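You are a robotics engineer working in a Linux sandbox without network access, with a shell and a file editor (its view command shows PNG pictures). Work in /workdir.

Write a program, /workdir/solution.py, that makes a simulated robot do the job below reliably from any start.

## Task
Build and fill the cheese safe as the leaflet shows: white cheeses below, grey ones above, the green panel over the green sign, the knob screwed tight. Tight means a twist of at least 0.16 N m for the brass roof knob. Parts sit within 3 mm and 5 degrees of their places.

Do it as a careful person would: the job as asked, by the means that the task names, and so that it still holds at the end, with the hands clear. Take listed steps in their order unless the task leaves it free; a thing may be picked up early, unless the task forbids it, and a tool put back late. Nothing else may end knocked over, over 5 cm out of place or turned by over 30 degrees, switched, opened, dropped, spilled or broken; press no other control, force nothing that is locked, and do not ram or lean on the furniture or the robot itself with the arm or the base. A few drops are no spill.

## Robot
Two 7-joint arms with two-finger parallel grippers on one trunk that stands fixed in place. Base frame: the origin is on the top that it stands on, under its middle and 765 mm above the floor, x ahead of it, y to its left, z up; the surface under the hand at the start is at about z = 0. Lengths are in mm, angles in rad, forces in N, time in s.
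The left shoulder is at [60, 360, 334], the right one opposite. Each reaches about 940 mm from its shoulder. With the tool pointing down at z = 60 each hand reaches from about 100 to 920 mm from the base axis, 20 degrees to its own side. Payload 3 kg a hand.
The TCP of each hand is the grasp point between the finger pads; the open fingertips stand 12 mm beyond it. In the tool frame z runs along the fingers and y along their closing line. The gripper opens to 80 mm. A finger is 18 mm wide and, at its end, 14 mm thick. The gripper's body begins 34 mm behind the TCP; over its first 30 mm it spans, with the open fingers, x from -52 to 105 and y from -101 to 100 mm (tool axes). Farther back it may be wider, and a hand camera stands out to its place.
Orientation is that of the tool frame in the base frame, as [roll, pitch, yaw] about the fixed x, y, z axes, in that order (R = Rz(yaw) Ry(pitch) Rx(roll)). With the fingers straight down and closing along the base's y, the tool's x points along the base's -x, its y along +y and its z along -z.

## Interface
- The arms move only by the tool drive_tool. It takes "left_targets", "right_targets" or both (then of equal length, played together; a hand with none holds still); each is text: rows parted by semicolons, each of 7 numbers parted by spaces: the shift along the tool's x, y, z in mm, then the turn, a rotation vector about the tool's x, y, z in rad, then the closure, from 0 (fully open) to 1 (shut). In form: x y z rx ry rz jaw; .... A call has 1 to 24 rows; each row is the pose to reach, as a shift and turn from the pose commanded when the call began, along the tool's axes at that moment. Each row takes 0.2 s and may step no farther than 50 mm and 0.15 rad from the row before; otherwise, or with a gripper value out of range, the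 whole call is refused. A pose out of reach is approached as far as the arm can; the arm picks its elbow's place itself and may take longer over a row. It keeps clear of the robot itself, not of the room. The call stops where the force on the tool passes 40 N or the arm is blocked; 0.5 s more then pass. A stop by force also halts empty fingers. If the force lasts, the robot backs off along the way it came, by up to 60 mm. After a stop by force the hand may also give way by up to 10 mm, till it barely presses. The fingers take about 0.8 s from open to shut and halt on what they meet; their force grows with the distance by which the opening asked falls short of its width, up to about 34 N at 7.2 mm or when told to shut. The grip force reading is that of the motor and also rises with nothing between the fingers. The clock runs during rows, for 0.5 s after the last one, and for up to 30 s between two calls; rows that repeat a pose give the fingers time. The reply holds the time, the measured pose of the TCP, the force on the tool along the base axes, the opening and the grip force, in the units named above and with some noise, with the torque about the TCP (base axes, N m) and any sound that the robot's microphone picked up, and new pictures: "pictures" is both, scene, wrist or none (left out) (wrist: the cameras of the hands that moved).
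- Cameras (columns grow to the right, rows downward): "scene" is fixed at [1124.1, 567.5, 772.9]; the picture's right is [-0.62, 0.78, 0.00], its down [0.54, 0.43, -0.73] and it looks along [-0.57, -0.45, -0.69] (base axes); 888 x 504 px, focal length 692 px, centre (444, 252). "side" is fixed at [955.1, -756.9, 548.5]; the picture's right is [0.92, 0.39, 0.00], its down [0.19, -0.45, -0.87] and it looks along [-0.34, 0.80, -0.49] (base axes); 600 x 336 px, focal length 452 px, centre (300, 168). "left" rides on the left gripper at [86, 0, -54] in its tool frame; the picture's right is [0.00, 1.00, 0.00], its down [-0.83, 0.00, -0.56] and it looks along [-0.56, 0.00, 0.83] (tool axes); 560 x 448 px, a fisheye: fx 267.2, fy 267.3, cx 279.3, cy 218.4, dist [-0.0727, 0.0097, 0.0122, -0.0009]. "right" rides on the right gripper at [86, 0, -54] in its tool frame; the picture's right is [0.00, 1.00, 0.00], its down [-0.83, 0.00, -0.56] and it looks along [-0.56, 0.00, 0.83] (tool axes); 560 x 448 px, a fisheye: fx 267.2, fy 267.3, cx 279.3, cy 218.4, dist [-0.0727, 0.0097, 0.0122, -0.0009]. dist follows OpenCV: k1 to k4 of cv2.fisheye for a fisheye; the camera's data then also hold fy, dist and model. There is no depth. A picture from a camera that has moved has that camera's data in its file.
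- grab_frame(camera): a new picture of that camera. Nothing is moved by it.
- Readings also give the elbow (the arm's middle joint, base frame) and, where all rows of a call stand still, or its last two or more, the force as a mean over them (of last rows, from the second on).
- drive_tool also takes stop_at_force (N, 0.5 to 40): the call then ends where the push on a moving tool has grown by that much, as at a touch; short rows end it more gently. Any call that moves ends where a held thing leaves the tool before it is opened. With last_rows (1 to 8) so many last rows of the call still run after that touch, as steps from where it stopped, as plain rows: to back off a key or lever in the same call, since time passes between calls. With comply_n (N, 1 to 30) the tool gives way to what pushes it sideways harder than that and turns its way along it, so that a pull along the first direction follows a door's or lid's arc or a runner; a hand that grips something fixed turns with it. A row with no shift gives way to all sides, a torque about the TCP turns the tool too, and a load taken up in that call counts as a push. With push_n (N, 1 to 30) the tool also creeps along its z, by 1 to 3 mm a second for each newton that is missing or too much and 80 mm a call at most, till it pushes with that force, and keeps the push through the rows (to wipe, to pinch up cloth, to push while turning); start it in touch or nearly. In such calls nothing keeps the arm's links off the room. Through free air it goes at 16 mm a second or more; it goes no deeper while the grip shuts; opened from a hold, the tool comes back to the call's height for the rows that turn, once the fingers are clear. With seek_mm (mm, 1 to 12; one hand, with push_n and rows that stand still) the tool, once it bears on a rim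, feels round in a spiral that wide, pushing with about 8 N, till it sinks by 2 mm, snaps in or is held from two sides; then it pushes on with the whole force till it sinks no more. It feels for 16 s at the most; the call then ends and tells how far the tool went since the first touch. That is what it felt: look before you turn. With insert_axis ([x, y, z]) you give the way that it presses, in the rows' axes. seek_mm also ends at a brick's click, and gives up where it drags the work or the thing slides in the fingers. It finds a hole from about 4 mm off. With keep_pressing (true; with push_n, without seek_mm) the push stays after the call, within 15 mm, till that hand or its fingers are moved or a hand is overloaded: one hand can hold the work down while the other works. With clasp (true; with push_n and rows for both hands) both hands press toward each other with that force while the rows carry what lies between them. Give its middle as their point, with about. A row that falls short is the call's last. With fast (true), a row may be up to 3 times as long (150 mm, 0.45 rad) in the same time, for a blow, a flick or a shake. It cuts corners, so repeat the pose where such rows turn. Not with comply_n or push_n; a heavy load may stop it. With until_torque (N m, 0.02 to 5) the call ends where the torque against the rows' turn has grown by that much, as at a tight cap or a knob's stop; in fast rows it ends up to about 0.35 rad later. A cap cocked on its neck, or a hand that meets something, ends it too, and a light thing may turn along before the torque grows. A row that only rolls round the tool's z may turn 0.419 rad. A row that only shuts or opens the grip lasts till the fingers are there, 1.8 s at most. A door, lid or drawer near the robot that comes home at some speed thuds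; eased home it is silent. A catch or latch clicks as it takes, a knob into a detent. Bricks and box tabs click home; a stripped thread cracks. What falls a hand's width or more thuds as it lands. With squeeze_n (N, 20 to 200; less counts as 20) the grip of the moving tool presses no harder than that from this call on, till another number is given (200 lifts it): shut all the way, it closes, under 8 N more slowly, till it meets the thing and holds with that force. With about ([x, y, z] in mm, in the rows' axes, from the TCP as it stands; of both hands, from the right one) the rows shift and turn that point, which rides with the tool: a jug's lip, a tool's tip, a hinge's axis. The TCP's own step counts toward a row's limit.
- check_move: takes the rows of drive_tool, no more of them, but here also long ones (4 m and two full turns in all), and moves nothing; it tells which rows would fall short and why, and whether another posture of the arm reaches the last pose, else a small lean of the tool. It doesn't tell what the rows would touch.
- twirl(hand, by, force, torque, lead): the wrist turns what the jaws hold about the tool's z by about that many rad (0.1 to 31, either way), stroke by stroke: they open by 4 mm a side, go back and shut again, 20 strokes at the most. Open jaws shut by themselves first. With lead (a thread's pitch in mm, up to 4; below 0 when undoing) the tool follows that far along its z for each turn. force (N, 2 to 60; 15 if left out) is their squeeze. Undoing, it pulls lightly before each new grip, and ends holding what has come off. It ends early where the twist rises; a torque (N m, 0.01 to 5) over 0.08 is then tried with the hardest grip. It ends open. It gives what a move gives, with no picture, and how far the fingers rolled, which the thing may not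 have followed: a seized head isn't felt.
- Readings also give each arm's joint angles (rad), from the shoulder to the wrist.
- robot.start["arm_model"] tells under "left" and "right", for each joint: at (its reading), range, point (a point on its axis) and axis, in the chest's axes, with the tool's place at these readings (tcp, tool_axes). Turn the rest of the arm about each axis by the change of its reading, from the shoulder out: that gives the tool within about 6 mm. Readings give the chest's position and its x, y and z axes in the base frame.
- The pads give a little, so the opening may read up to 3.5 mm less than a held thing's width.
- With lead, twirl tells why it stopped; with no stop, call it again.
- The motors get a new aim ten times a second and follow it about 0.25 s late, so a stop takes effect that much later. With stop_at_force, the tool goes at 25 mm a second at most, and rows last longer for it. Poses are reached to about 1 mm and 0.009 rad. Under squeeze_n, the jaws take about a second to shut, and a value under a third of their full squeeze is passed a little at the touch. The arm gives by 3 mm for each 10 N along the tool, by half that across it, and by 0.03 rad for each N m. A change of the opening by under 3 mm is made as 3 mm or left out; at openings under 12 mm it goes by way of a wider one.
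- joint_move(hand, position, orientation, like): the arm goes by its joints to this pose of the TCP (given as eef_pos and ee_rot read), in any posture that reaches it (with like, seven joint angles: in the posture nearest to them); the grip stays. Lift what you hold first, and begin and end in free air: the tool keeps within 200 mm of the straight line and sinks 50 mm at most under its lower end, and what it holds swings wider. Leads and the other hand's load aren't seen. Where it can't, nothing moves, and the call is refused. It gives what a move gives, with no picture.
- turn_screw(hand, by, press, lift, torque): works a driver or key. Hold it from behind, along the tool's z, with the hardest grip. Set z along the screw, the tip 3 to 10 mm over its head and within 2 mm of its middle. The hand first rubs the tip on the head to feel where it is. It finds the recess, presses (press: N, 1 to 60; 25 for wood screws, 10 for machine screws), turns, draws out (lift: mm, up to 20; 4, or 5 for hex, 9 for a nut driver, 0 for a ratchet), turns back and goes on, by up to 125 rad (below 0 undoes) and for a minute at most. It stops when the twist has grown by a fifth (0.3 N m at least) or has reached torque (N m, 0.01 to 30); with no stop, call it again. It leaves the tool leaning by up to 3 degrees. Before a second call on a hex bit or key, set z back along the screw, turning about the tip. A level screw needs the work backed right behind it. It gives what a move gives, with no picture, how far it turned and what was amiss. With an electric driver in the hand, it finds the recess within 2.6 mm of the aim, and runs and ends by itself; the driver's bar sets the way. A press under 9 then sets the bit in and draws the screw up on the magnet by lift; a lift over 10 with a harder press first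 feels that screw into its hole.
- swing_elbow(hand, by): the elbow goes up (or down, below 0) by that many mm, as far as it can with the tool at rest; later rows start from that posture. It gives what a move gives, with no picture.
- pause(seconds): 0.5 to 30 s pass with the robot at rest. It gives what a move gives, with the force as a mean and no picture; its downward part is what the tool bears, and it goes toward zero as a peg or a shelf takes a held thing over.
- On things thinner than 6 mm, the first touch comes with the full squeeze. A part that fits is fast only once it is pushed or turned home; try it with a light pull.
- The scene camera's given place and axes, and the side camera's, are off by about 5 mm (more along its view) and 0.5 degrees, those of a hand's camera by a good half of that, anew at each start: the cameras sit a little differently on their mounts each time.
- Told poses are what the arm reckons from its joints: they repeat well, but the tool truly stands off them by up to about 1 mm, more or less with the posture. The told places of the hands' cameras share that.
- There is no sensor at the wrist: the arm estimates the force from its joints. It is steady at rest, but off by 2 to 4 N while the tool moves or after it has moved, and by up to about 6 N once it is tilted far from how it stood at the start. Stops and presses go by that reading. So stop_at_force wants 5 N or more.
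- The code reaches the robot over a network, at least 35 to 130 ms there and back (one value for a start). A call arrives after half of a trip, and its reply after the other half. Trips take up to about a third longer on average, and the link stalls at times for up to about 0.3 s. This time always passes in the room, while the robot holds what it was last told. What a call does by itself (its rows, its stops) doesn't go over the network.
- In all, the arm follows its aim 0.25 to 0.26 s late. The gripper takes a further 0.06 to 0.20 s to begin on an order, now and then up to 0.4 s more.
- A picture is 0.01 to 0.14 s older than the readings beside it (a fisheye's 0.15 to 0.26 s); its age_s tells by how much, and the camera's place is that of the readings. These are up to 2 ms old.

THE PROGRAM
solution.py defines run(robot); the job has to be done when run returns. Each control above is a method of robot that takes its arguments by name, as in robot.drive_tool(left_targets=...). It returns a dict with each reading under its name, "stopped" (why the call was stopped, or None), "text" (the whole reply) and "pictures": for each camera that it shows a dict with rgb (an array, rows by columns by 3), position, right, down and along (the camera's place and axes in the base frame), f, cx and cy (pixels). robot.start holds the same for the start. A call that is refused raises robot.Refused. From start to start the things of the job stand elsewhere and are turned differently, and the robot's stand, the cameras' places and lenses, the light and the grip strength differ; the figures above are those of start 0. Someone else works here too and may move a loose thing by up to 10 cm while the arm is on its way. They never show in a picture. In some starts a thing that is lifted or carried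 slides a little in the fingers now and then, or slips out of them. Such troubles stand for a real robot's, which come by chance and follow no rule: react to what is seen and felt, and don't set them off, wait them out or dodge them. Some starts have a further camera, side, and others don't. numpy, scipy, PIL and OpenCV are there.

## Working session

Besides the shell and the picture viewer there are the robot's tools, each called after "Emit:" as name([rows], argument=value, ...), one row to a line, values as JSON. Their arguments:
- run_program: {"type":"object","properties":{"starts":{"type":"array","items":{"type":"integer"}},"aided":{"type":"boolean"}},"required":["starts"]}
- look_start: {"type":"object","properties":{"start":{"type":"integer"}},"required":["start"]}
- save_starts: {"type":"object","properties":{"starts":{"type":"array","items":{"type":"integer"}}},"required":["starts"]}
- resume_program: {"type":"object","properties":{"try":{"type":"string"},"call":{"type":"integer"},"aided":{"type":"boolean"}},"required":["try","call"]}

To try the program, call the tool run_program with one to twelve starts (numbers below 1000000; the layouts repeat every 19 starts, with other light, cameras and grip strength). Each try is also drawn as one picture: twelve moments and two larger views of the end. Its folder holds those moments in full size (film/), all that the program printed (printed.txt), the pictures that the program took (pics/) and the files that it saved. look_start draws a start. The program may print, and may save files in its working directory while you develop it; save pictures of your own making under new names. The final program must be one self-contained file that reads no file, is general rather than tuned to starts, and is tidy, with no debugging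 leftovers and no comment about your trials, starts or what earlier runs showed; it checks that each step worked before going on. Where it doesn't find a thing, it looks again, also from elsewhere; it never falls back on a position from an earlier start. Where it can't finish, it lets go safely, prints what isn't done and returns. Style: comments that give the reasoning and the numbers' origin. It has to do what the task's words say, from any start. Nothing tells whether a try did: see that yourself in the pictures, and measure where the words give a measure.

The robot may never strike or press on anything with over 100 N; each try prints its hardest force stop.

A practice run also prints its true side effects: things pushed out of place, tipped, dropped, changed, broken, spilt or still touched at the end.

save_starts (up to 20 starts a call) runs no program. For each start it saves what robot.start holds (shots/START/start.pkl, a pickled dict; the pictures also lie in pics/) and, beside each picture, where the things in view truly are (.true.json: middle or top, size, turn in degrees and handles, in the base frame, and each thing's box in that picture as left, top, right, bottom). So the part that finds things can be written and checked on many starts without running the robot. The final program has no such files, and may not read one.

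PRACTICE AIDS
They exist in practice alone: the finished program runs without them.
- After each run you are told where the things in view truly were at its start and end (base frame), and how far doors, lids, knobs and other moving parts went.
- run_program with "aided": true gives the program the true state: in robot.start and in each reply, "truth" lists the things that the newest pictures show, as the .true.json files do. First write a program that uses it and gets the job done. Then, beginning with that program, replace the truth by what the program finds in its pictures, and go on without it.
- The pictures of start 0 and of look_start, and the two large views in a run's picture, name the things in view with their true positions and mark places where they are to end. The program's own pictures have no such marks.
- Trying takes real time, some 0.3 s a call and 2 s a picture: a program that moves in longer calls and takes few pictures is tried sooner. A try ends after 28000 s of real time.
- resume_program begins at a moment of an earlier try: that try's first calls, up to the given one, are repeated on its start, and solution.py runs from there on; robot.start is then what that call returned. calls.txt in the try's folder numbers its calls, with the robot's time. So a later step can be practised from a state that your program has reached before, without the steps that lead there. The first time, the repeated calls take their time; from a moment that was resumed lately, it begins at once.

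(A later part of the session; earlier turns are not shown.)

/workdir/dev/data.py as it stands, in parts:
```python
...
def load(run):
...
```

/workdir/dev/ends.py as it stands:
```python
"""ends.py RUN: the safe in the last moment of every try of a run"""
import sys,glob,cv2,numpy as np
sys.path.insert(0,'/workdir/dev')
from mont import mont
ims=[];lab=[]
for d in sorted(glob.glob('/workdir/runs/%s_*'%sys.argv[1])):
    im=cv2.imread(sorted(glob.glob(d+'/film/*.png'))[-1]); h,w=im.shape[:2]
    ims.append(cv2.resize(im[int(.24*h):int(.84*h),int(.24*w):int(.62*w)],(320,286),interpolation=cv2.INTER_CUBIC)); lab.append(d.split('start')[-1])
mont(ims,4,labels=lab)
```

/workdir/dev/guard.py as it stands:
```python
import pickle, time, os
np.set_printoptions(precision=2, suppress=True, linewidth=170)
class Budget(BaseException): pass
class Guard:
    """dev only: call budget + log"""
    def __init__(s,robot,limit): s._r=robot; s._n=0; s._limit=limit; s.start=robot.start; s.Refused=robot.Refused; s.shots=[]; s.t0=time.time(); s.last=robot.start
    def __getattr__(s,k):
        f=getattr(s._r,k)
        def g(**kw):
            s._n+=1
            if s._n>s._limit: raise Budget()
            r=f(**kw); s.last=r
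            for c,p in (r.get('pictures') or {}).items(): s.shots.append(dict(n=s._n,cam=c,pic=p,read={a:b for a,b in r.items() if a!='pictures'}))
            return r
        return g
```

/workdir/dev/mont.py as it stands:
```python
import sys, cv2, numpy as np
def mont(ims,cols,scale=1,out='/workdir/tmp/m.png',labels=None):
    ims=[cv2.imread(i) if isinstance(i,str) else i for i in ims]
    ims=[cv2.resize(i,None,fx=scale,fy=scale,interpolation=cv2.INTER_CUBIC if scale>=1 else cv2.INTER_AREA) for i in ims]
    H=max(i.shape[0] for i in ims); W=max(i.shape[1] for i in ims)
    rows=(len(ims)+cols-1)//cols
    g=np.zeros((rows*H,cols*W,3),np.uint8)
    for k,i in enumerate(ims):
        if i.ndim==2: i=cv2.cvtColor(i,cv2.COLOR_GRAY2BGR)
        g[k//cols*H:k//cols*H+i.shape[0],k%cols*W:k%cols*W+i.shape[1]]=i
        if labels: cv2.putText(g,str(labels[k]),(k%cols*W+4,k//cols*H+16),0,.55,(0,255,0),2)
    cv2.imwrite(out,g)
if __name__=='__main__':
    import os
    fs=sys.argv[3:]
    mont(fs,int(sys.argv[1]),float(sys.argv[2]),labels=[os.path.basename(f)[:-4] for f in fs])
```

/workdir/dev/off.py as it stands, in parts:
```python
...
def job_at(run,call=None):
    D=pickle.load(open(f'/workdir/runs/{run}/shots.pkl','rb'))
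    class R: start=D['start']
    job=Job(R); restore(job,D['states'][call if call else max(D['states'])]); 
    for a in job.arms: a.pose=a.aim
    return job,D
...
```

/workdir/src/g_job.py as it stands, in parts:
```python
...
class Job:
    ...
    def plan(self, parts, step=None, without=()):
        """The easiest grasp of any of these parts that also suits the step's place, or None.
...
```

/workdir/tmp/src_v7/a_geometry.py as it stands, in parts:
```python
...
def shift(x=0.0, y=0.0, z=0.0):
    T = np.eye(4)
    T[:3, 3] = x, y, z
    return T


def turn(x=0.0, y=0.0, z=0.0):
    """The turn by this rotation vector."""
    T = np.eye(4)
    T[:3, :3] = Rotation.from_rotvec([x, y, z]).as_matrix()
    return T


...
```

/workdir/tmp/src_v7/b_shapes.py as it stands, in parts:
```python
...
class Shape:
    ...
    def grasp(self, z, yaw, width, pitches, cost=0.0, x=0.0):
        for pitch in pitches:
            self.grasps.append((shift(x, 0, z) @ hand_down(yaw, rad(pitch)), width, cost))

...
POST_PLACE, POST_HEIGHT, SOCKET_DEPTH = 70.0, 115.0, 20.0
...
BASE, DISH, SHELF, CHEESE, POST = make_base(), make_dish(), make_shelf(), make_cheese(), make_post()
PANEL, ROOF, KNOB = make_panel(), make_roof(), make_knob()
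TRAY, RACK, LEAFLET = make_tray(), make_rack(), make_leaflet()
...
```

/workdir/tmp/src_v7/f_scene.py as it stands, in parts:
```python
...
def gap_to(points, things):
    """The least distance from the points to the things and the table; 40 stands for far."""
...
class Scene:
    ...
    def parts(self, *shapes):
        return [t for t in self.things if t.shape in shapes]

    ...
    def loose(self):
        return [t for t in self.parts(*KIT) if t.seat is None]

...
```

View /workdir/tmp/m.png

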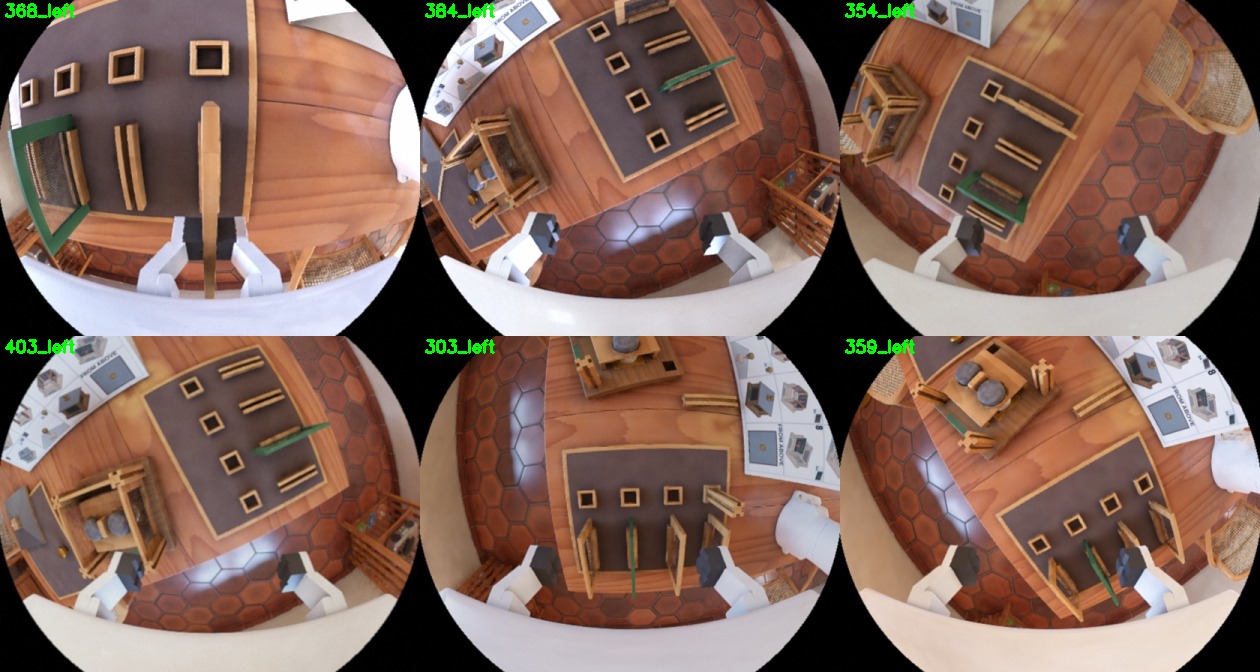

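```bash
cd /workdir && cat > tmp/t3.py <<'E'
exec(open('/workdir/dev/off.py').read())
log=lambda *a:None
base_grasps=list(POST.grasps)
POST.grasp(POST_HEIGHT-22,0,22,(-90,),cost=27,x=-5); POST.grasp(POST_HEIGHT-22,0,22,(-65,),cost=27,x=-6)
more=list(POST.grasps)
rng=np.random.default_rng(0); res=[]
for run,call in (('034_start88',191),('034_start54',None),('034_start60',None),('034_start62',None)):
    D=pickle.load(open(f'/workdir/runs/{run}/shots.pkl','rb'))
    call=call or min(k for k,s in D['states'].items() if sum(s['done'])==8)
    job,_=job_at(run,call); sc=job.scene; p=[t for t in sc.loose() if t.shape is POST][0]; a=p.pivot; b=sc.base.pivot; n=0
    while n<25:
        s=rng.uniform(0.2,0.8); xy=(a*(1-s)+b*s)[:2]+rng.normal(0,[80,25]); 
        p.pose=shift(*xy)@turn(z=rng.uniform(0,6.3))@POST.fallen
        if gap_to(p.skin+[0,0,1],[t for t in sc.things if t is not p])<0.5: continue
        n+=1; r=[]
        for G in (base_grasps,more):
            POST.grasps=G; r.append(job.plan([p]) is not None)
            if r[0]: r=[True,True]; break
        res.append(r)
    print(run,np.mean(res,0),len(res),flush=True)
E
timeout 570 python tmp/t3.py
```

```text
034_start88 [0.16 0.2 ] 25
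034_start54 [0.24 0.36] 50
034_start60 [0.31 0.48] 75
034_start62 [0.35 0.52] 100
```

```bash
cd /workdir && cat > tmp/t3.py <<'E'
exec(open('/workdir/dev/off.py').read())
log=lambda *a:None
G0=list(POST.grasps)
def extra(*specs):
    POST.grasps=[]
    for z,p,x in specs: POST.grasp(z,0,22,(p,),cost=27,x=x)
    return POST.grasps
H=POST_HEIGHT
sets={'now':G0,'end-90':extra((H-14,-90,-5)),'end+90':extra((H-14,90,5)),'end+45':extra((H-14,45,7)),'end-45':extra((H-14,-45,-7)),'end+70':extra((H-14,70,6))}
rng=np.random.default_rng(int(sys.argv[1])); res=[]
for run in sys.argv[2:]:
    D=pickle.load(open(f'/workdir/runs/{run}/shots.pkl','rb'))
    call=min(k for k,s in D['states'].items() if sum(s['done'])==9); del D
    job,_=job_at(run,call); sc=job.scene; p=[t for t in sc.loose() if t.shape is POST][0]; a=sc.parts(RACK)[0].pose[:3,3]-[0,40,0]; b=sc.base.pivot; n=0
    while n<15:
        s=rng.uniform(0.15,0.75); xy=(a*(1-s)+b*s)[:2]+rng.normal(0,[70,15])
        pose=shift(*xy)@turn(z=rng.uniform(0,6.3))@POST.fallen
        for z in (0,8,20,28):
            p.pose=shift(z=z)@pose
            if gap_to(p.skin+[0,0,1],[t for t in sc.things if t is not p])>0.5: break
        else: continue
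        n+=1; r=[]
        for G in sets.values():
            POST.grasps=G; r.append(job.plan([p],without=[t for t in sc.loose() if t.shape is PANEL]) is not None)
        res.append(r)
R=np.array(res); print(len(R),{k:(round(R[:,i].mean(),2),round((R[:,i]|R[:,0]).mean(),2)) for i,k in enumerate(sets)},'all',R.any(1).mean())
E
timeout 570 python tmp/t3.py 1 034_start88 034_start54 034_start60 034_start62 034_start58 034_start80
```

```text
90 {'now': (np.float64(0.82), np.float64(0.82)), 'end-90': (np.float64(0.7), np.float64(0.84)), 'end+90': (np.float64(0.73), np.float64(0.83)), 'end+45': (np.float64(0.0), np.float64(0.82)), 'end-45': (np.float64(0.67), np.float64(0.83)), 'end+70': (np.float64(0.64), np.float64(0.84))} all 0.8666666666666667
```

Emit:
run_program(starts=[73,75,76,77,79,81,99,31415,123456,500001,777777,902102])

```text
start 73: the program ran to its end; ended at 957 s after 362 calls; force stops 0; side effects: none; picture: runs/051_start73/film.png
truly, at the start (base frame, mm): cheese safe base middle [592.0, 46.0, 14.0], turned 108.0 degrees; goat cheese dish middle [677.0, -192.0, 26.0], turned 90.0 degrees; cheese safe shelf middle [699.0, -343.0, 48.0], turned -179.0 degrees; white goat cheese middle [684.0, 245.0, 19.0], turned 89.0 degrees; white goat cheese middle [524.0, 248.0, 19.0], turned 89.0 degrees; ash goat cheese middle [604.0, 246.0, 19.0], turned 89.0 degrees; ash goat cheese middle [287.0, 360.0, 11.0], turned 80.0 degrees; grooved corner post middle [685.0, 304.0, 66.0], turned 89.0 degrees; grooved corner post middle [605.0, 306.0, 66.0], turned 89.0 degrees; grooved corner post middle [525.0, 308.0, 66.0], turned 89.0 degrees; grooved corner post middle [445.0, 310.0, 66.0], turned 89.0 degrees; plain gauze panel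 middle [447.0, 413.0, 55.0], turned 89.0 degrees; plain gauze panel middle [527.0, 412.0, 55.0], turned 89.0 degrees; plain gauze panel middle [687.0, 408.0, 55.0], turned 89.0 degrees; green gauze panel middle [607.0, 410.0, 55.0], turned 89.0 degrees; cheese safe roof middle [417.0, -308.0, 36.0], turned -160.0 degrees
truly, at the end (base frame, mm): cheese safe base middle [592.0, 46.0, 14.0], turned 108.0 degrees; goat cheese dish middle [592.0, 47.0, 41.0], turned 108.0 degrees; cheese safe shelf middle [592.0, 47.0, 63.0], turned -72.0 degrees; white goat cheese middle [601.0, 18.0, 42.0], turned 47.0 degrees; white goat cheese middle [583.0, 75.0, 42.0], turned -73.0 degrees; ash goat cheese middle [603.0, 17.0, 85.0], turned -118.0 degrees; ash goat cheese middle [583.0, 75.0, 85.0], turned -23.0 degrees; grooved corner post middle [504.0, 91.0, 66.0], turned 17.0 degrees; grooved corner post middle [637.0, 135.0, 66.0], turned 107.0 degrees; grooved corner post middle [680.0, 2.0, 66.0], turned 108.0 degrees; grooved corner post middle [547.0, -42.0, 66.0], turned 18.0 degrees; plain gauze panel middle [613.0, -20.0, 75.0], turned 18.0 degrees; plain gauze panel middle [525.0, 25.0, 75.0], turned 108.0 degrees; plain gauze panel middle [571.0, 113.0, 75.0], turned 18.0 degrees; green gauze panel middle [658.0, 68.0, 75.0], turned 108.0 degrees; cheese safe roof middle [592.0, 46.0, 144.0], turned -163.0 degrees
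The cheese safe is built and filled, and its knob is tight.

start 75: the program ran to its end; ended at 1410 s after 594 calls; force stops 0; side effects: none; picture: runs/051_start75/film.png
truly, at the start (base frame, mm): cheese safe base middle [519.0, 52.0, 14.0], turned 104.0 degrees; goat cheese dish middle [674.0, -198.0, 26.0], turned 89.0 degrees; cheese safe shelf middle [632.0, -337.0, 48.0], turned -1.0 degrees; white goat cheese middle [684.0, 244.0, 19.0], turned 89.0 degrees; white goat cheese middle [524.0, 248.0, 19.0], turned 89.0 degrees; ash goat cheese middle [604.0, 246.0, 19.0], turned 89.0 degrees; ash goat cheese middle [270.0, 340.0, 11.0], turned 154.0 degrees; grooved corner post middle [685.0, 304.0, 66.0], turned 89.0 degrees; grooved corner post middle [605.0, 306.0, 66.0], turned 89.0 degrees; grooved corner post middle [525.0, 308.0, 66.0], turned 89.0 degrees; grooved corner post middle [445.0, 309.0, 66.0], turned 89.0 degrees; plain gauze panel middle [447.0, 413.0, 55.0], turned 89.0 degrees; plain gauze panel middle [527.0, 412.0, 55.0], turned 89.0 degrees; plain gauze panel middle [687.0, 408.0, 55.0], turned 89.0 degrees; green gauze panel middle [607.0, 410.0, 55.0], turned 89.0 degrees; cheese safe roof middle [393.0, -327.0, 34.0], turned 40.0 degrees
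truly, at the end (base frame, mm): cheese safe base middle [519.0, 52.0, 14.0], turned 104.0 degrees; goat cheese dish middle [520.0, 53.0, 41.0], turned 104.0 degrees; cheese safe shelf middle [520.0, 53.0, 63.0], turned 104.0 degrees; white goat cheese middle [527.0, 24.0, 42.0], turned 58.0 degrees; white goat cheese middle [513.0, 82.0, 42.0], turned -77.0 degrees; ash goat cheese middle [527.0, 23.0, 85.0], turned 72.0 degrees; ash goat cheese middle [513.0, 81.0, 85.0], turned -162.0 degrees; grooved corner post middle [434.0, 102.0, 66.0], turned 104.0 degrees; grooved corner post middle [605.0, 2.0, 66.0], turned 104.0 degrees; grooved corner post middle [570.0, 137.0, 66.0], turned 104.0 degrees; grooved corner post middle [469.0, -33.0, 66.0], turned 14.0 degrees; plain gauze panel middle [517.0, 211.0, 22.0], turned 51.0 degrees; plain gauze panel middle [451.0, 35.0, 75.0], turned 104.0 degrees; plain gauze panel middle [503.0, 120.0, 75.0], turned 14.0 degrees; green gauze panel middle [607.0, 410.0, 55.0], turned 89.0 degrees; cheese safe roof middle [393.0, -327.0, 34.0], turned 40.0 degrees
plain panel: the plain panel slipped out of the fingers; looking again.
plain panel: the plain panel is not where it was; looking again.
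plain panel: the plain panel is not where it was; looking again.
plain panel: the plain panel is not where it was; looking again.
plain panel: the plain panel is not where it was; looking again.
plain panel: the plain panel is not where it was; looking again.
plain panel: the plain panel is not where it was; looking again.
plain panel: the plain panel is not where it was; looking again.
plain panel: the fingers did not close on the plain panel; looking again.
plain panel: the plain panel is not where it was; looking again.
Not done: plain panel, green panel, roof, knob.

start 76: the program ran to its end; ended at 926 s after 351 calls; force stops 0; side effects: none; picture: runs/051_start76/film.png
truly, at the start (base frame, mm): cheese safe base middle [538.0, 58.0, 14.0], turned 81.0 degrees; goat cheese dish middle [674.0, -198.0, 26.0], turned 89.0 degrees; cheese safe shelf middle [590.0, -337.0, 48.0], turned 15.0 degrees; white goat cheese middle [727.0, 245.0, 19.0], turned -154.0 degrees; white goat cheese middle [524.0, 248.0, 19.0], turned 89.0 degrees; ash goat cheese middle [604.0, 246.0, 19.0], turned 89.0 degrees; ash goat cheese middle [433.0, 206.0, 17.0], turned -44.0 degrees; grooved corner post middle [685.0, 304.0, 66.0], turned 89.0 degrees; grooved corner post middle [605.0, 306.0, 66.0], turned 89.0 degrees; grooved corner post middle [525.0, 308.0, 66.0], turned 89.0 degrees; grooved corner post middle [445.0, 309.0, 66.0], turned 89.0 degrees; plain gauze panel middle [447.0, 413.0, 55.0], turned 89.0 degrees; plain gauze panel middle [527.0, 412.0, 55.0], turned 89.0 degrees; plain gauze panel middle [687.0, 408.0, 55.0], turned 89.0 degrees; green gauze panel middle [607.0, 410.0, 55.0], turned 89.0 degrees; cheese safe roof middle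 [380.0, -273.0, 35.0], turned -4.0 degrees
truly, at the end (base frame, mm): cheese safe base middle [538.0, 58.0, 14.0], turned 81.0 degrees; goat cheese dish middle [538.0, 58.0, 41.0], turned 80.0 degrees; cheese safe shelf middle [539.0, 58.0, 63.0], turned 81.0 degrees; white goat cheese middle [533.0, 29.0, 42.0], turned 137.0 degrees; white goat cheese middle [543.0, 88.0, 42.0], turned -101.0 degrees; ash goat cheese middle [543.0, 87.0, 85.0], turned -147.0 degrees; ash goat cheese middle [534.0, 29.0, 85.0], turned -26.0 degrees; grooved corner post middle [619.0, 115.0, 66.0], turned 80.0 degrees; grooved corner post middle [596.0, -23.0, 66.0], turned 80.0 degrees; grooved corner post middle [480.0, 138.0, 66.0], turned 80.0 degrees; grooved corner post middle [458.0, 0.0, 66.0], turned 80.0 degrees; plain gauze panel middle [527.0, -12.0, 75.0], turned -9.0 degrees; plain gauze panel middle [469.0, 69.0, 75.0], turned 80.0 degrees; plain gauze panel middle [550.0, 127.0, 75.0], turned -10.0 degrees; green gauze panel middle [607.0, 46.0, 75.0], turned 80.0 degrees; cheese safe roof middle [538.0, 57.0, 144.0], turned -10.0 degrees
The cheese safe is built and filled, and its knob is tight.

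start 77: the program ran to its end; ended at 1085 s after 413 calls; force stops 0; side effects: none; picture: runs/051_start77/film.png
truly, at the start (base frame, mm): cheese safe base middle [492.0, 5.0, 14.0], turned 86.0 degrees; goat cheese dish middle [674.0, -198.0, 26.0], turned 89.0 degrees; cheese safe shelf middle [653.0, -337.0, 48.0], turned 89.0 degrees; white goat cheese middle [697.0, 249.0, 19.0], turned 92.0 degrees; white goat cheese middle [537.0, 244.0, 19.0], turned 92.0 degrees; ash goat cheese middle [617.0, 247.0, 19.0], turned 92.0 degrees; ash goat cheese middle [292.0, 391.0, 11.0], turned 98.0 degrees; grooved corner post middle [695.0, 309.0, 66.0], turned 92.0 degrees; grooved corner post middle [615.0, 307.0, 66.0], turned 92.0 degrees; grooved corner post middle [535.0, 304.0, 66.0], turned 92.0 degrees; grooved corner post middle [456.0, 302.0, 66.0], turned 92.0 degrees; plain gauze panel middle [452.0, 406.0, 55.0], turned 92.0 degrees; plain gauze panel middle [532.0, 408.0, 55.0], turned 92.0 degrees; plain gauze panel middle [692.0, 413.0, 55.0], turned 92.0 degrees; green gauze panel middle [612.0, 411.0, 55.0], turned 92.0 degrees; cheese safe roof middle [471.0, -344.0, 36.0], turned 76.0 degrees
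truly, at the end (base frame, mm): cheese safe base middle [492.0, 5.0, 14.0], turned 86.0 degrees; goat cheese dish middle [491.0, 5.0, 41.0], turned 85.0 degrees; cheese safe shelf middle [491.0, 4.0, 63.0], turned 86.0 degrees; white goat cheese middle [495.0, 35.0, 42.0], turned -108.0 degrees; white goat cheese middle [489.0, -25.0, 42.0], turned 87.0 degrees; ash goat cheese middle [488.0, -26.0, 85.0], turned 88.0 degrees; ash goat cheese middle [494.0, 34.0, 85.0], turned -26.0 degrees; grooved corner post middle [427.0, 80.0, 66.0], turned 85.0 degrees; grooved corner post middle [567.0, 69.0, 66.0], turned -5.0 degrees; grooved corner post middle [556.0, -71.0, 66.0], turned 85.0 degrees; grooved corner post middle [416.0, -60.0, 66.0], turned 85.0 degrees; plain gauze panel middle [485.0, -65.0, 75.0], turned -5.0 degrees; plain gauze panel middle [422.0, 10.0, 75.0], turned 85.0 degrees; plain gauze panel middle [498.0, 75.0, 75.0], turned -5.0 degrees; green gauze panel middle [561.0, -2.0, 75.0], turned 85.0 degrees; cheese safe roof middle [491.0, 5.0, 144.0], turned 85.0 degrees
post: the post slipped out of the fingers; looking again.
post: the post slipped out of the fingers; looking again.
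The cheese safe is built and filled, and its knob is tight.

start 79: the program ran to its end; ended at 1165 s after 437 calls; force stops 0; side effects: none; picture: runs/051_start79/film.png
truly, at the start (base frame, mm): cheese safe base middle [497.0, -5.0, 14.0], turned 94.0 degrees; goat cheese dish middle [624.0, -198.0, 26.0], turned 89.0 degrees; cheese safe shelf middle [603.0, -337.0, 48.0], turned 89.0 degrees; white goat cheese middle [634.0, 244.0, 19.0], turned 89.0 degrees; white goat cheese middle [487.0, 250.0, 19.0], turned 103.0 degrees; ash goat cheese middle [554.0, 246.0, 19.0], turned 89.0 degrees; ash goat cheese middle [247.0, 400.0, 11.0], turned -89.0 degrees; grooved corner post middle [635.0, 304.0, 66.0], turned 89.0 degrees; grooved corner post middle [555.0, 306.0, 66.0], turned 89.0 degrees; grooved corner post middle [475.0, 308.0, 66.0], turned 89.0 degrees; grooved corner post middle [395.0, 309.0, 66.0], turned 89.0 degrees; plain gauze panel middle [397.0, 413.0, 55.0], turned 89.0 degrees; plain gauze panel middle [477.0, 412.0, 55.0], turned 89.0 degrees; plain gauze panel middle [637.0, 408.0, 55.0], turned 89.0 degrees; green gauze panel middle [557.0, 410.0, 55.0], turned 89.0 degrees; cheese safe roof middle [434.0, -300.0, 36.0], turned 89.0 degrees
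truly, at the end (base frame, mm): cheese safe base middle [497.0, -5.0, 14.0], turned 94.0 degrees; goat cheese dish middle [497.0, -5.0, 41.0], turned 94.0 degrees; cheese safe shelf middle [497.0, -4.0, 63.0], turned 94.0 degrees; white goat cheese middle [499.0, -35.0, 42.0], turned 63.0 degrees; white goat cheese middle [495.0, 25.0, 42.0], turned -116.0 degrees; ash goat cheese middle [500.0, -33.0, 85.0], turned 93.0 degrees; ash goat cheese middle [495.0, 26.0, 85.0], turned -69.0 degrees; grooved corner post middle [562.0, 70.0, 66.0], turned 4.0 degrees; grooved corner post middle [433.0, -80.0, 66.0], turned -176.0 degrees; grooved corner post middle [572.0, -69.0, 66.0], turned 94.0 degrees; grooved corner post middle [422.0, 60.0, 66.0], turned 94.0 degrees; plain gauze panel middle [502.0, -75.0, 75.0], turned 4.0 degrees; plain gauze panel middle [427.0, -10.0, 75.0], turned 94.0 degrees; plain gauze panel middle [492.0, 65.0, 75.0], turned 4.0 degrees; green gauze panel middle [567.0, 0.0, 75.0], turned 94.0 degrees; cheese safe roof middle [497.0, -5.0, 144.0], turned 93.0 degrees
post: the post slipped out of the fingers; looking again.
The cheese safe is built and filled, and its knob is tight.

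start 81: the program ran to its end; ended at 1104 s after 426 calls; force stops 0; side effects: none; picture: runs/051_start81/film.png
truly, at the start (base frame, mm): cheese safe base middle [539.0, 36.0, 14.0], turned 67.0 degrees; goat cheese dish middle [624.0, -198.0, 26.0], turned 89.0 degrees; cheese safe shelf middle [603.0, -337.0, 48.0], turned 89.0 degrees; white goat cheese middle [640.0, 245.0, 19.0], turned 90.0 degrees; white goat cheese middle [480.0, 244.0, 19.0], turned 90.0 degrees; ash goat cheese middle [580.0, 244.0, 19.0], turned -156.0 degrees; ash goat cheese middle [358.0, 224.0, 19.0], turned 65.0 degrees; grooved corner post middle [639.0, 305.0, 66.0], turned 90.0 degrees; grooved corner post middle [559.0, 304.0, 66.0], turned 90.0 degrees; grooved corner post middle [479.0, 304.0, 66.0], turned 90.0 degrees; grooved corner post middle [399.0, 303.0, 66.0], turned 90.0 degrees; plain gauze panel middle [398.0, 407.0, 55.0], turned 90.0 degrees; plain gauze panel middle [478.0, 408.0, 55.0], turned 90.0 degrees; plain gauze panel middle [638.0, 409.0, 55.0], turned 90.0 degrees; green gauze panel middle [558.0, 408.0, 55.0], turned 90.0 degrees; cheese safe roof middle [378.0, -292.0, 36.0], turned -112.0 degrees
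truly, at the end (base frame, mm): cheese safe base middle [539.0, 36.0, 14.0], turned 67.0 degrees; goat cheese dish middle [539.0, 36.0, 41.0], turned 67.0 degrees; cheese safe shelf middle [539.0, 36.0, 63.0], turned 67.0 degrees; white goat cheese middle [528.0, 7.0, 42.0], turned 37.0 degrees; white goat cheese middle [551.0, 62.0, 42.0], turned -128.0 degrees; ash goat cheese middle [552.0, 63.0, 85.0], turned -165.0 degrees; ash goat cheese middle [527.0, 8.0, 85.0], turned 12.0 degrees; grooved corner post middle [502.0, 127.0, 66.0], turned 66.0 degrees; grooved corner post middle [631.0, 73.0, 66.0], turned 67.0 degrees; grooved corner post middle [576.0, -56.0, 66.0], turned 67.0 degrees; grooved corner post middle [447.0, -1.0, 66.0], turned 67.0 degrees; plain gauze panel middle [511.0, -28.0, 75.0], turned -23.0 degrees; plain gauze panel middle [474.0, 63.0, 75.0], turned 67.0 degrees; plain gauze panel middle [567.0, 100.0, 75.0], turned -23.0 degrees; green gauze panel middle [603.0, 8.0, 75.0], turned 67.0 degrees; cheese safe roof middle [538.0, 36.0, 144.0], turned -23.0 degrees
roof: the roof slipped out of the fingers; looking again.
roof: the roof slipped out of the fingers; looking again.
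The cheese safe is built and filled, and its knob is tight.

start 99: the program ran to its end; ended at 951 s after 359 calls; force stops 0; side effects: none; picture: runs/051_start99/film.png
truly, at the start (base frame, mm): cheese safe base middle [641.0, 9.0, 14.0], turned 87.0 degrees; goat cheese dish middle [674.0, -198.0, 26.0], turned 89.0 degrees; cheese safe shelf middle [653.0, -337.0, 48.0], turned 89.0 degrees; white goat cheese middle [732.0, 444.0, 19.0], turned -92.0 degrees; white goat cheese middle [504.0, 241.0, 19.0], turned 101.0 degrees; ash goat cheese middle [604.0, 246.0, 19.0], turned 89.0 degrees; ash goat cheese middle [392.0, 411.0, 16.0], turned -144.0 degrees; grooved corner post middle [685.0, 304.0, 66.0], turned 89.0 degrees; grooved corner post middle [605.0, 306.0, 66.0], turned 89.0 degrees; grooved corner post middle [525.0, 308.0, 66.0], turned 89.0 degrees; grooved corner post middle [445.0, 310.0, 66.0], turned 89.0 degrees; plain gauze panel middle [447.0, 413.0, 55.0], turned 89.0 degrees; plain gauze panel middle [527.0, 412.0, 55.0], turned 89.0 degrees; plain gauze panel middle [687.0, 408.0, 55.0], turned 89.0 degrees; green gauze panel middle [607.0, 410.0, 55.0], turned 89.0 degrees; cheese safe roof middle [438.0, -299.0, 36.0], turned 6.0 degrees
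truly, at the end (base frame, mm): cheese safe base middle [640.0, 9.0, 14.0], turned 87.0 degrees; goat cheese dish middle [641.0, 9.0, 41.0], turned 87.0 degrees; cheese safe shelf middle [640.0, 9.0, 63.0], turned 87.0 degrees; white goat cheese middle [639.0, -21.0, 42.0], turned 175.0 degrees; white goat cheese middle [643.0, 39.0, 42.0], turned 53.0 degrees; ash goat cheese middle [638.0, -23.0, 85.0], turned -95.0 degrees; ash goat cheese middle [642.0, 39.0, 85.0], turned -28.0 degrees; grooved corner post middle [567.0, -58.0, 66.0], turned 87.0 degrees; grooved corner post middle [574.0, 82.0, 66.0], turned 87.0 degrees; grooved corner post middle [714.0, 75.0, 66.0], turned 86.0 degrees; grooved corner post middle [707.0, -65.0, 66.0], turned -4.0 degrees; plain gauze panel middle [637.0, -61.0, 75.0], turned -3.0 degrees; plain gauze panel middle [570.0, 12.0, 75.0], turned 87.0 degrees; plain gauze panel middle [643.0, 79.0, 75.0], turned -3.0 degrees; green gauze panel middle [710.0, 4.0, 75.0], turned 87.0 degrees; cheese safe roof middle [640.0, 9.0, 144.0], turned -4.0 degrees
The cheese safe is built and filled, and its knob is tight.

start 31415: the program ran to its end; ended at 943 s after 353 calls; force stops 0; side effects: none; picture: runs/051_start31415/film.png
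truly, at the start (base frame, mm): cheese safe base middle [538.0, 50.0, 14.0], turned 95.0 degrees; goat cheese dish middle [648.0, -192.0, 26.0], turned -13.0 degrees; cheese safe shelf middle [653.0, -337.0, 48.0], turned 89.0 degrees; white goat cheese middle [699.0, 238.0, 19.0], turned -131.0 degrees; white goat cheese middle [524.0, 248.0, 19.0], turned 89.0 degrees; ash goat cheese middle [604.0, 246.0, 19.0], turned 89.0 degrees; ash goat cheese middle [340.0, 319.0, 11.0], turned -173.0 degrees; grooved corner post middle [685.0, 304.0, 66.0], turned 89.0 degrees; grooved corner post middle [605.0, 306.0, 66.0], turned 89.0 degrees; grooved corner post middle [525.0, 308.0, 66.0], turned 89.0 degrees; grooved corner post middle [445.0, 309.0, 66.0], turned 89.0 degrees; plain gauze panel middle [447.0, 413.0, 55.0], turned 89.0 degrees; plain gauze panel middle [527.0, 412.0, 55.0], turned 89.0 degrees; plain gauze panel middle [687.0, 408.0, 55.0], turned 89.0 degrees; green gauze panel middle [607.0, 410.0, 55.0], turned 89.0 degrees; cheese safe roof middle [484.0, -300.0, 36.0], turned 89.0 degrees
truly, at the end (base frame, mm): cheese safe base middle [538.0, 50.0, 14.0], turned 95.0 degrees; goat cheese dish middle [538.0, 50.0, 41.0], turned 95.0 degrees; cheese safe shelf middle [538.0, 50.0, 63.0], turned 95.0 degrees; white goat cheese middle [540.0, 21.0, 42.0], turned -171.0 degrees; white goat cheese middle [534.0, 80.0, 42.0], turned -86.0 degrees; ash goat cheese middle [540.0, 20.0, 85.0], turned 79.0 degrees; ash goat cheese middle [535.0, 80.0, 85.0], turned 177.0 degrees; grooved corner post middle [601.0, 126.0, 66.0], turned 95.0 degrees; grooved corner post middle [614.0, -14.0, 66.0], turned 95.0 degrees; grooved corner post middle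 [462.0, 113.0, 66.0], turned 95.0 degrees; grooved corner post middle [474.0, -26.0, 66.0], turned 95.0 degrees; plain gauze panel middle [543.0, -20.0, 75.0], turned 5.0 degrees; plain gauze panel middle [468.0, 44.0, 75.0], turned 95.0 degrees; plain gauze panel middle [531.0, 120.0, 75.0], turned 5.0 degrees; green gauze panel middle [607.0, 56.0, 75.0], turned 95.0 degrees; cheese safe roof middle [537.0, 49.0, 144.0], turned 95.0 degrees
The cheese safe is built and filled, and its knob is tight.

start 123456: the program ran to its end; ended at 1058 s after 395 calls; force stops 0; side effects: none; picture: runs/051_start123456/film.png
truly, at the start (base frame, mm): cheese safe base middle [587.0, 67.0, 14.0], turned 75.0 degrees; goat cheese dish middle [674.0, -198.0, 26.0], turned 89.0 degrees; cheese safe shelf middle [653.0, -337.0, 48.0], turned 89.0 degrees; white goat cheese middle [684.0, 244.0, 19.0], turned 89.0 degrees; white goat cheese middle [511.0, 250.0, 19.0], turned 143.0 degrees; ash goat cheese middle [604.0, 246.0, 19.0], turned 89.0 degrees; ash goat cheese middle [333.0, 313.0, 11.0], turned 33.0 degrees; grooved corner post middle [685.0, 304.0, 66.0], turned 89.0 degrees; grooved corner post middle [605.0, 306.0, 66.0], turned 89.0 degrees; grooved corner post middle [525.0, 308.0, 66.0], turned 89.0 degrees; grooved corner post middle [445.0, 309.0, 66.0], turned 89.0 degrees; plain gauze panel middle [447.0, 413.0, 55.0], turned 89.0 degrees; plain gauze panel middle [527.0, 412.0, 55.0], turned 89.0 degrees; plain gauze panel middle [687.0, 408.0, 55.0], turned 89.0 degrees; green gauze panel middle [607.0, 410.0, 55.0], turned 89.0 degrees; cheese safe roof middle [428.0, -306.0, 36.0], turned -102.0 degrees
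truly, at the end (base frame, mm): cheese safe base middle [587.0, 67.0, 14.0], turned 75.0 degrees; goat cheese dish middle [587.0, 67.0, 41.0], turned 75.0 degrees; cheese safe shelf middle [586.0, 68.0, 63.0], turned 76.0 degrees; white goat cheese middle [579.0, 38.0, 42.0], turned 44.0 degrees; white goat cheese middle [595.0, 95.0, 42.0], turned -51.0 degrees; ash goat cheese middle [595.0, 98.0, 85.0], turned 105.0 degrees; ash goat cheese middle [579.0, 38.0, 85.0], turned 4.0 degrees; grooved corner post middle [672.0, 117.0, 66.0], turned 75.0 degrees; grooved corner post middle [637.0, -18.0, 66.0], turned 75.0 degrees; grooved corner post middle [501.0, 17.0, 66.0], turned 75.0 degrees; grooved corner post middle [536.0, 152.0, 66.0], turned 75.0 degrees; plain gauze panel middle [568.0, 0.0, 75.0], turned -15.0 degrees; plain gauze panel middle [519.0, 85.0, 75.0], turned 75.0 degrees; plain gauze panel middle [605.0, 135.0, 75.0], turned -15.0 degrees; green gauze panel middle [654.0, 49.0, 75.0], turned 75.0 degrees; cheese safe roof middle [587.0, 67.0, 144.0], turned -105.0 degrees
grey cheese: the grey cheese is not where it was; looking again.
The cheese safe is built and filled, and its knob is tight.

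start 500001: the program ran to its end; ended at 938 s after 360 calls; force stops 0; side effects: none; picture: runs/051_start500001/film.png
truly, at the start (base frame, mm): cheese safe base middle [592.0, 46.0, 14.0], turned 108.0 degrees; goat cheese dish middle [677.0, -192.0, 26.0], turned 90.0 degrees; cheese safe shelf middle [699.0, -343.0, 48.0], turned -179.0 degrees; white goat cheese middle [684.0, 245.0, 19.0], turned 89.0 degrees; white goat cheese middle [524.0, 248.0, 19.0], turned 89.0 degrees; ash goat cheese middle [604.0, 246.0, 19.0], turned 89.0 degrees; ash goat cheese middle [287.0, 360.0, 11.0], turned 80.0 degrees; grooved corner post middle [685.0, 304.0, 66.0], turned 89.0 degrees; grooved corner post middle [605.0, 306.0, 66.0], turned 89.0 degrees; grooved corner post middle [525.0, 308.0, 66.0], turned 89.0 degrees; grooved corner post middle [445.0, 310.0, 66.0], turned 89.0 degrees; plain gauze panel middle [447.0, 413.0, 55.0], turned 89.0 degrees; plain gauze panel middle [527.0, 412.0, 55.0], turned 89.0 degrees; plain gauze panel middle [687.0, 408.0, 55.0], turned 89.0 degrees; green gauze panel middle [607.0, 410.0, 55.0], turned 89.0 degrees; cheese safe roof middle [417.0, -308.0, 36.0], turned -160.0 degrees
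truly, at the end (base frame, mm): cheese safe base middle [592.0, 46.0, 14.0], turned 108.0 degrees; goat cheese dish middle [592.0, 46.0, 41.0], turned 108.0 degrees; cheese safe shelf middle [592.0, 47.0, 63.0], turned -72.0 degrees; white goat cheese middle [601.0, 18.0, 42.0], turned 42.0 degrees; white goat cheese middle [583.0, 75.0, 42.0], turned -73.0 degrees; ash goat cheese middle [602.0, 17.0, 85.0], turned -118.0 degrees; ash goat cheese middle [583.0, 75.0, 85.0], turned -22.0 degrees; grooved corner post middle [503.0, 91.0, 66.0], turned 18.0 degrees; grooved corner post middle [637.0, 135.0, 66.0], turned 108.0 degrees; grooved corner post middle [680.0, 2.0, 66.0], turned 107.0 degrees; grooved corner post middle [547.0, -42.0, 66.0], turned 18.0 degrees; plain gauze panel middle [613.0, -21.0, 75.0], turned 18.0 degrees; plain gauze panel middle [525.0, 25.0, 75.0], turned 108.0 degrees; plain gauze panel middle [570.0, 113.0, 75.0], turned 18.0 degrees; green gauze panel middle [659.0, 68.0, 75.0], turned 108.0 degrees; cheese safe roof middle [591.0, 46.0, 144.0], turned -162.0 degrees
The cheese safe is built and filled, and its knob is tight.

start 777777: the program ran to its end; ended at 995 s after 366 calls; force stops 0; side effects: none; picture: runs/051_start777777/film.png
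truly, at the start (base frame, mm): cheese safe base middle [506.0, 34.0, 14.0], turned 75.0 degrees; goat cheese dish middle [685.0, -214.0, 26.0], turned 173.0 degrees; cheese safe shelf middle [653.0, -337.0, 48.0], turned 89.0 degrees; white goat cheese middle [684.0, 245.0, 19.0], turned 89.0 degrees; white goat cheese middle [524.0, 248.0, 19.0], turned 89.0 degrees; ash goat cheese middle [604.0, 246.0, 19.0], turned 89.0 degrees; ash goat cheese middle [490.0, 418.0, 19.0], turned 87.0 degrees; grooved corner post middle [685.0, 304.0, 66.0], turned 89.0 degrees; grooved corner post middle [605.0, 306.0, 66.0], turned 89.0 degrees; grooved corner post middle [525.0, 308.0, 66.0], turned 89.0 degrees; grooved corner post middle [445.0, 310.0, 66.0], turned 89.0 degrees; plain gauze panel middle [447.0, 413.0, 55.0], turned 89.0 degrees; plain gauze panel middle [527.0, 412.0, 55.0], turned 89.0 degrees; plain gauze panel middle [687.0, 408.0, 55.0], turned 89.0 degrees; green gauze panel middle [607.0, 410.0, 55.0], turned 89.0 degrees; cheese safe roof middle [411.0, -320.0, 34.0], turned 143.0 degrees
truly, at the end (base frame, mm): cheese safe base middle [506.0, 34.0, 14.0], turned 75.0 degrees; goat cheese dish middle [506.0, 35.0, 41.0], turned -105.0 degrees; cheese safe shelf middle [506.0, 35.0, 63.0], turned 75.0 degrees; white goat cheese middle [498.0, 5.0, 42.0], turned 43.0 degrees; white goat cheese middle [514.0, 63.0, 42.0], turned -107.0 degrees; ash goat cheese middle [497.0, 5.0, 85.0], turned 74.0 degrees; ash goat cheese middle [513.0, 63.0, 85.0], turned -18.0 degrees; grooved corner post middle [456.0, 120.0, 66.0], turned 75.0 degrees; grooved corner post middle [555.0, -51.0, 66.0], turned 75.0 degrees; grooved corner post middle [591.0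, 84.0, 66.0], turned 75.0 degrees; grooved corner post middle [420.0, -15.0, 66.0], turned 75.0 degrees; plain gauze panel middle [524.0, 102.0, 75.0], turned -15.0 degrees; plain gauze panel middle [487.0, -33.0, 75.0], turned -15.0 degrees; plain gauze panel middle [438.0, 53.0, 75.0], turned 75.0 degrees; green gauze panel middle [573.0, 16.0, 75.0], turned 75.0 degrees; cheese safe roof middle [506.0, 35.0, 144.0], turned 164.0 degrees
The cheese safe is built and filled, and its knob is tight.

start 902102: the program ran to its end; ended at 971 s after 357 calls; force stops 0; side effects: none; picture: runs/051_start902102/film.png
truly, at the start (base frame, mm): cheese safe base middle [492.0, 5.0, 14.0], turned 86.0 degrees; goat cheese dish middle [674.0, -198.0, 26.0], turned 89.0 degrees; cheese safe shelf middle [653.0, -337.0, 48.0], turned 89.0 degrees; white goat cheese middle [697.0, 250.0, 19.0], turned 92.0 degrees; white goat cheese middle [537.0, 245.0, 19.0], turned 92.0 degrees; ash goat cheese middle [617.0, 247.0, 19.0], turned 92.0 degrees; ash goat cheese middle [292.0, 391.0, 11.0], turned 98.0 degrees; grooved corner post middle [695.0, 310.0, 66.0], turned 92.0 degrees; grooved corner post middle [615.0, 307.0, 66.0], turned 92.0 degrees; grooved corner post middle [535.0, 305.0, 66.0], turned 92.0 degrees; grooved corner post middle [455.0, 302.0, 66.0], turned 92.0 degrees; plain gauze panel middle [452.0, 406.0, 55.0], turned 92.0 degrees; plain gauze panel middle [532.0, 408.0, 55.0], turned 92.0 degrees; plain gauze panel middle [692.0, 414.0, 55.0], turned 92.0 degrees; green gauze panel middle [612.0, 411.0, 55.0], turned 92.0 degrees; cheese safe roof middle [471.0, -344.0, 36.0], turned 76.0 degrees
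truly, at the end (base frame, mm): cheese safe base middle [492.0, 5.0, 14.0], turned 86.0 degrees; goat cheese dish middle [492.0, 5.0, 41.0], turned 86.0 degrees; cheese safe shelf middle [491.0, 6.0, 63.0], turned 86.0 degrees; white goat cheese middle [494.0, 35.0, 42.0], turned -77.0 degrees; white goat cheese middle [489.0, -24.0, 42.0], turned 87.0 degrees; ash goat cheese middle [489.0, -24.0, 85.0], turned 73.0 degrees; ash goat cheese middle [494.0, 36.0, 85.0], turned -27.0 degrees; grooved corner post middle [427.0, 80.0, 66.0], turned 85.0 degrees; grooved corner post middle [567.0, 69.0, 66.0], turned 85.0 degrees; grooved corner post middle [555.0, -70.0, 66.0], turned 85.0 degrees; grooved corner post middle [416.0, -59.0, 66.0], turned 86.0 degrees; plain gauze panel middle [485.0, -65.0, 75.0], turned -5.0 degrees; plain gauze panel middle [421.0, 11.0, 75.0], turned 85.0 degrees; plain gauze panel middle [497.0, 75.0, 75.0], turned -5.0 degrees; green gauze panel middle [561.0, -1.0, 75.0], turned 85.0 degrees; cheese safe roof middle [491.0, 5.0, 144.0], turned 85.0 degrees
The cheese safe is built and filled, and its knob is tight.
```

```bash
cd /workdir && cmp solution.py tmp/final_v7.py && echo same && python dev/ends.py 051 && ls runs/051_start75 && cat runs/051_start75/printed.txt | tail -30
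```

```text
same
calls.txt
film
film.png
pics
printed.txt
solution.py
plain panel: the plain panel slipped out of the fingers; looking again.
plain panel: the plain panel is not where it was; looking again.
plain panel: the plain panel is not where it was; looking again.
plain panel: the plain panel is not where it was; looking again.
plain panel: the plain panel is not where it was; looking again.
plain panel: the plain panel is not where it was; looking again.
plain panel: the plain panel is not where it was; looking again.
plain panel: the plain panel is not where it was; looking again.
plain panel: the fingers did not close on the plain panel; looking again.
plain panel: the plain panel is not where it was; looking again.
Not done: plain panel, green panel, roof, knob.
```

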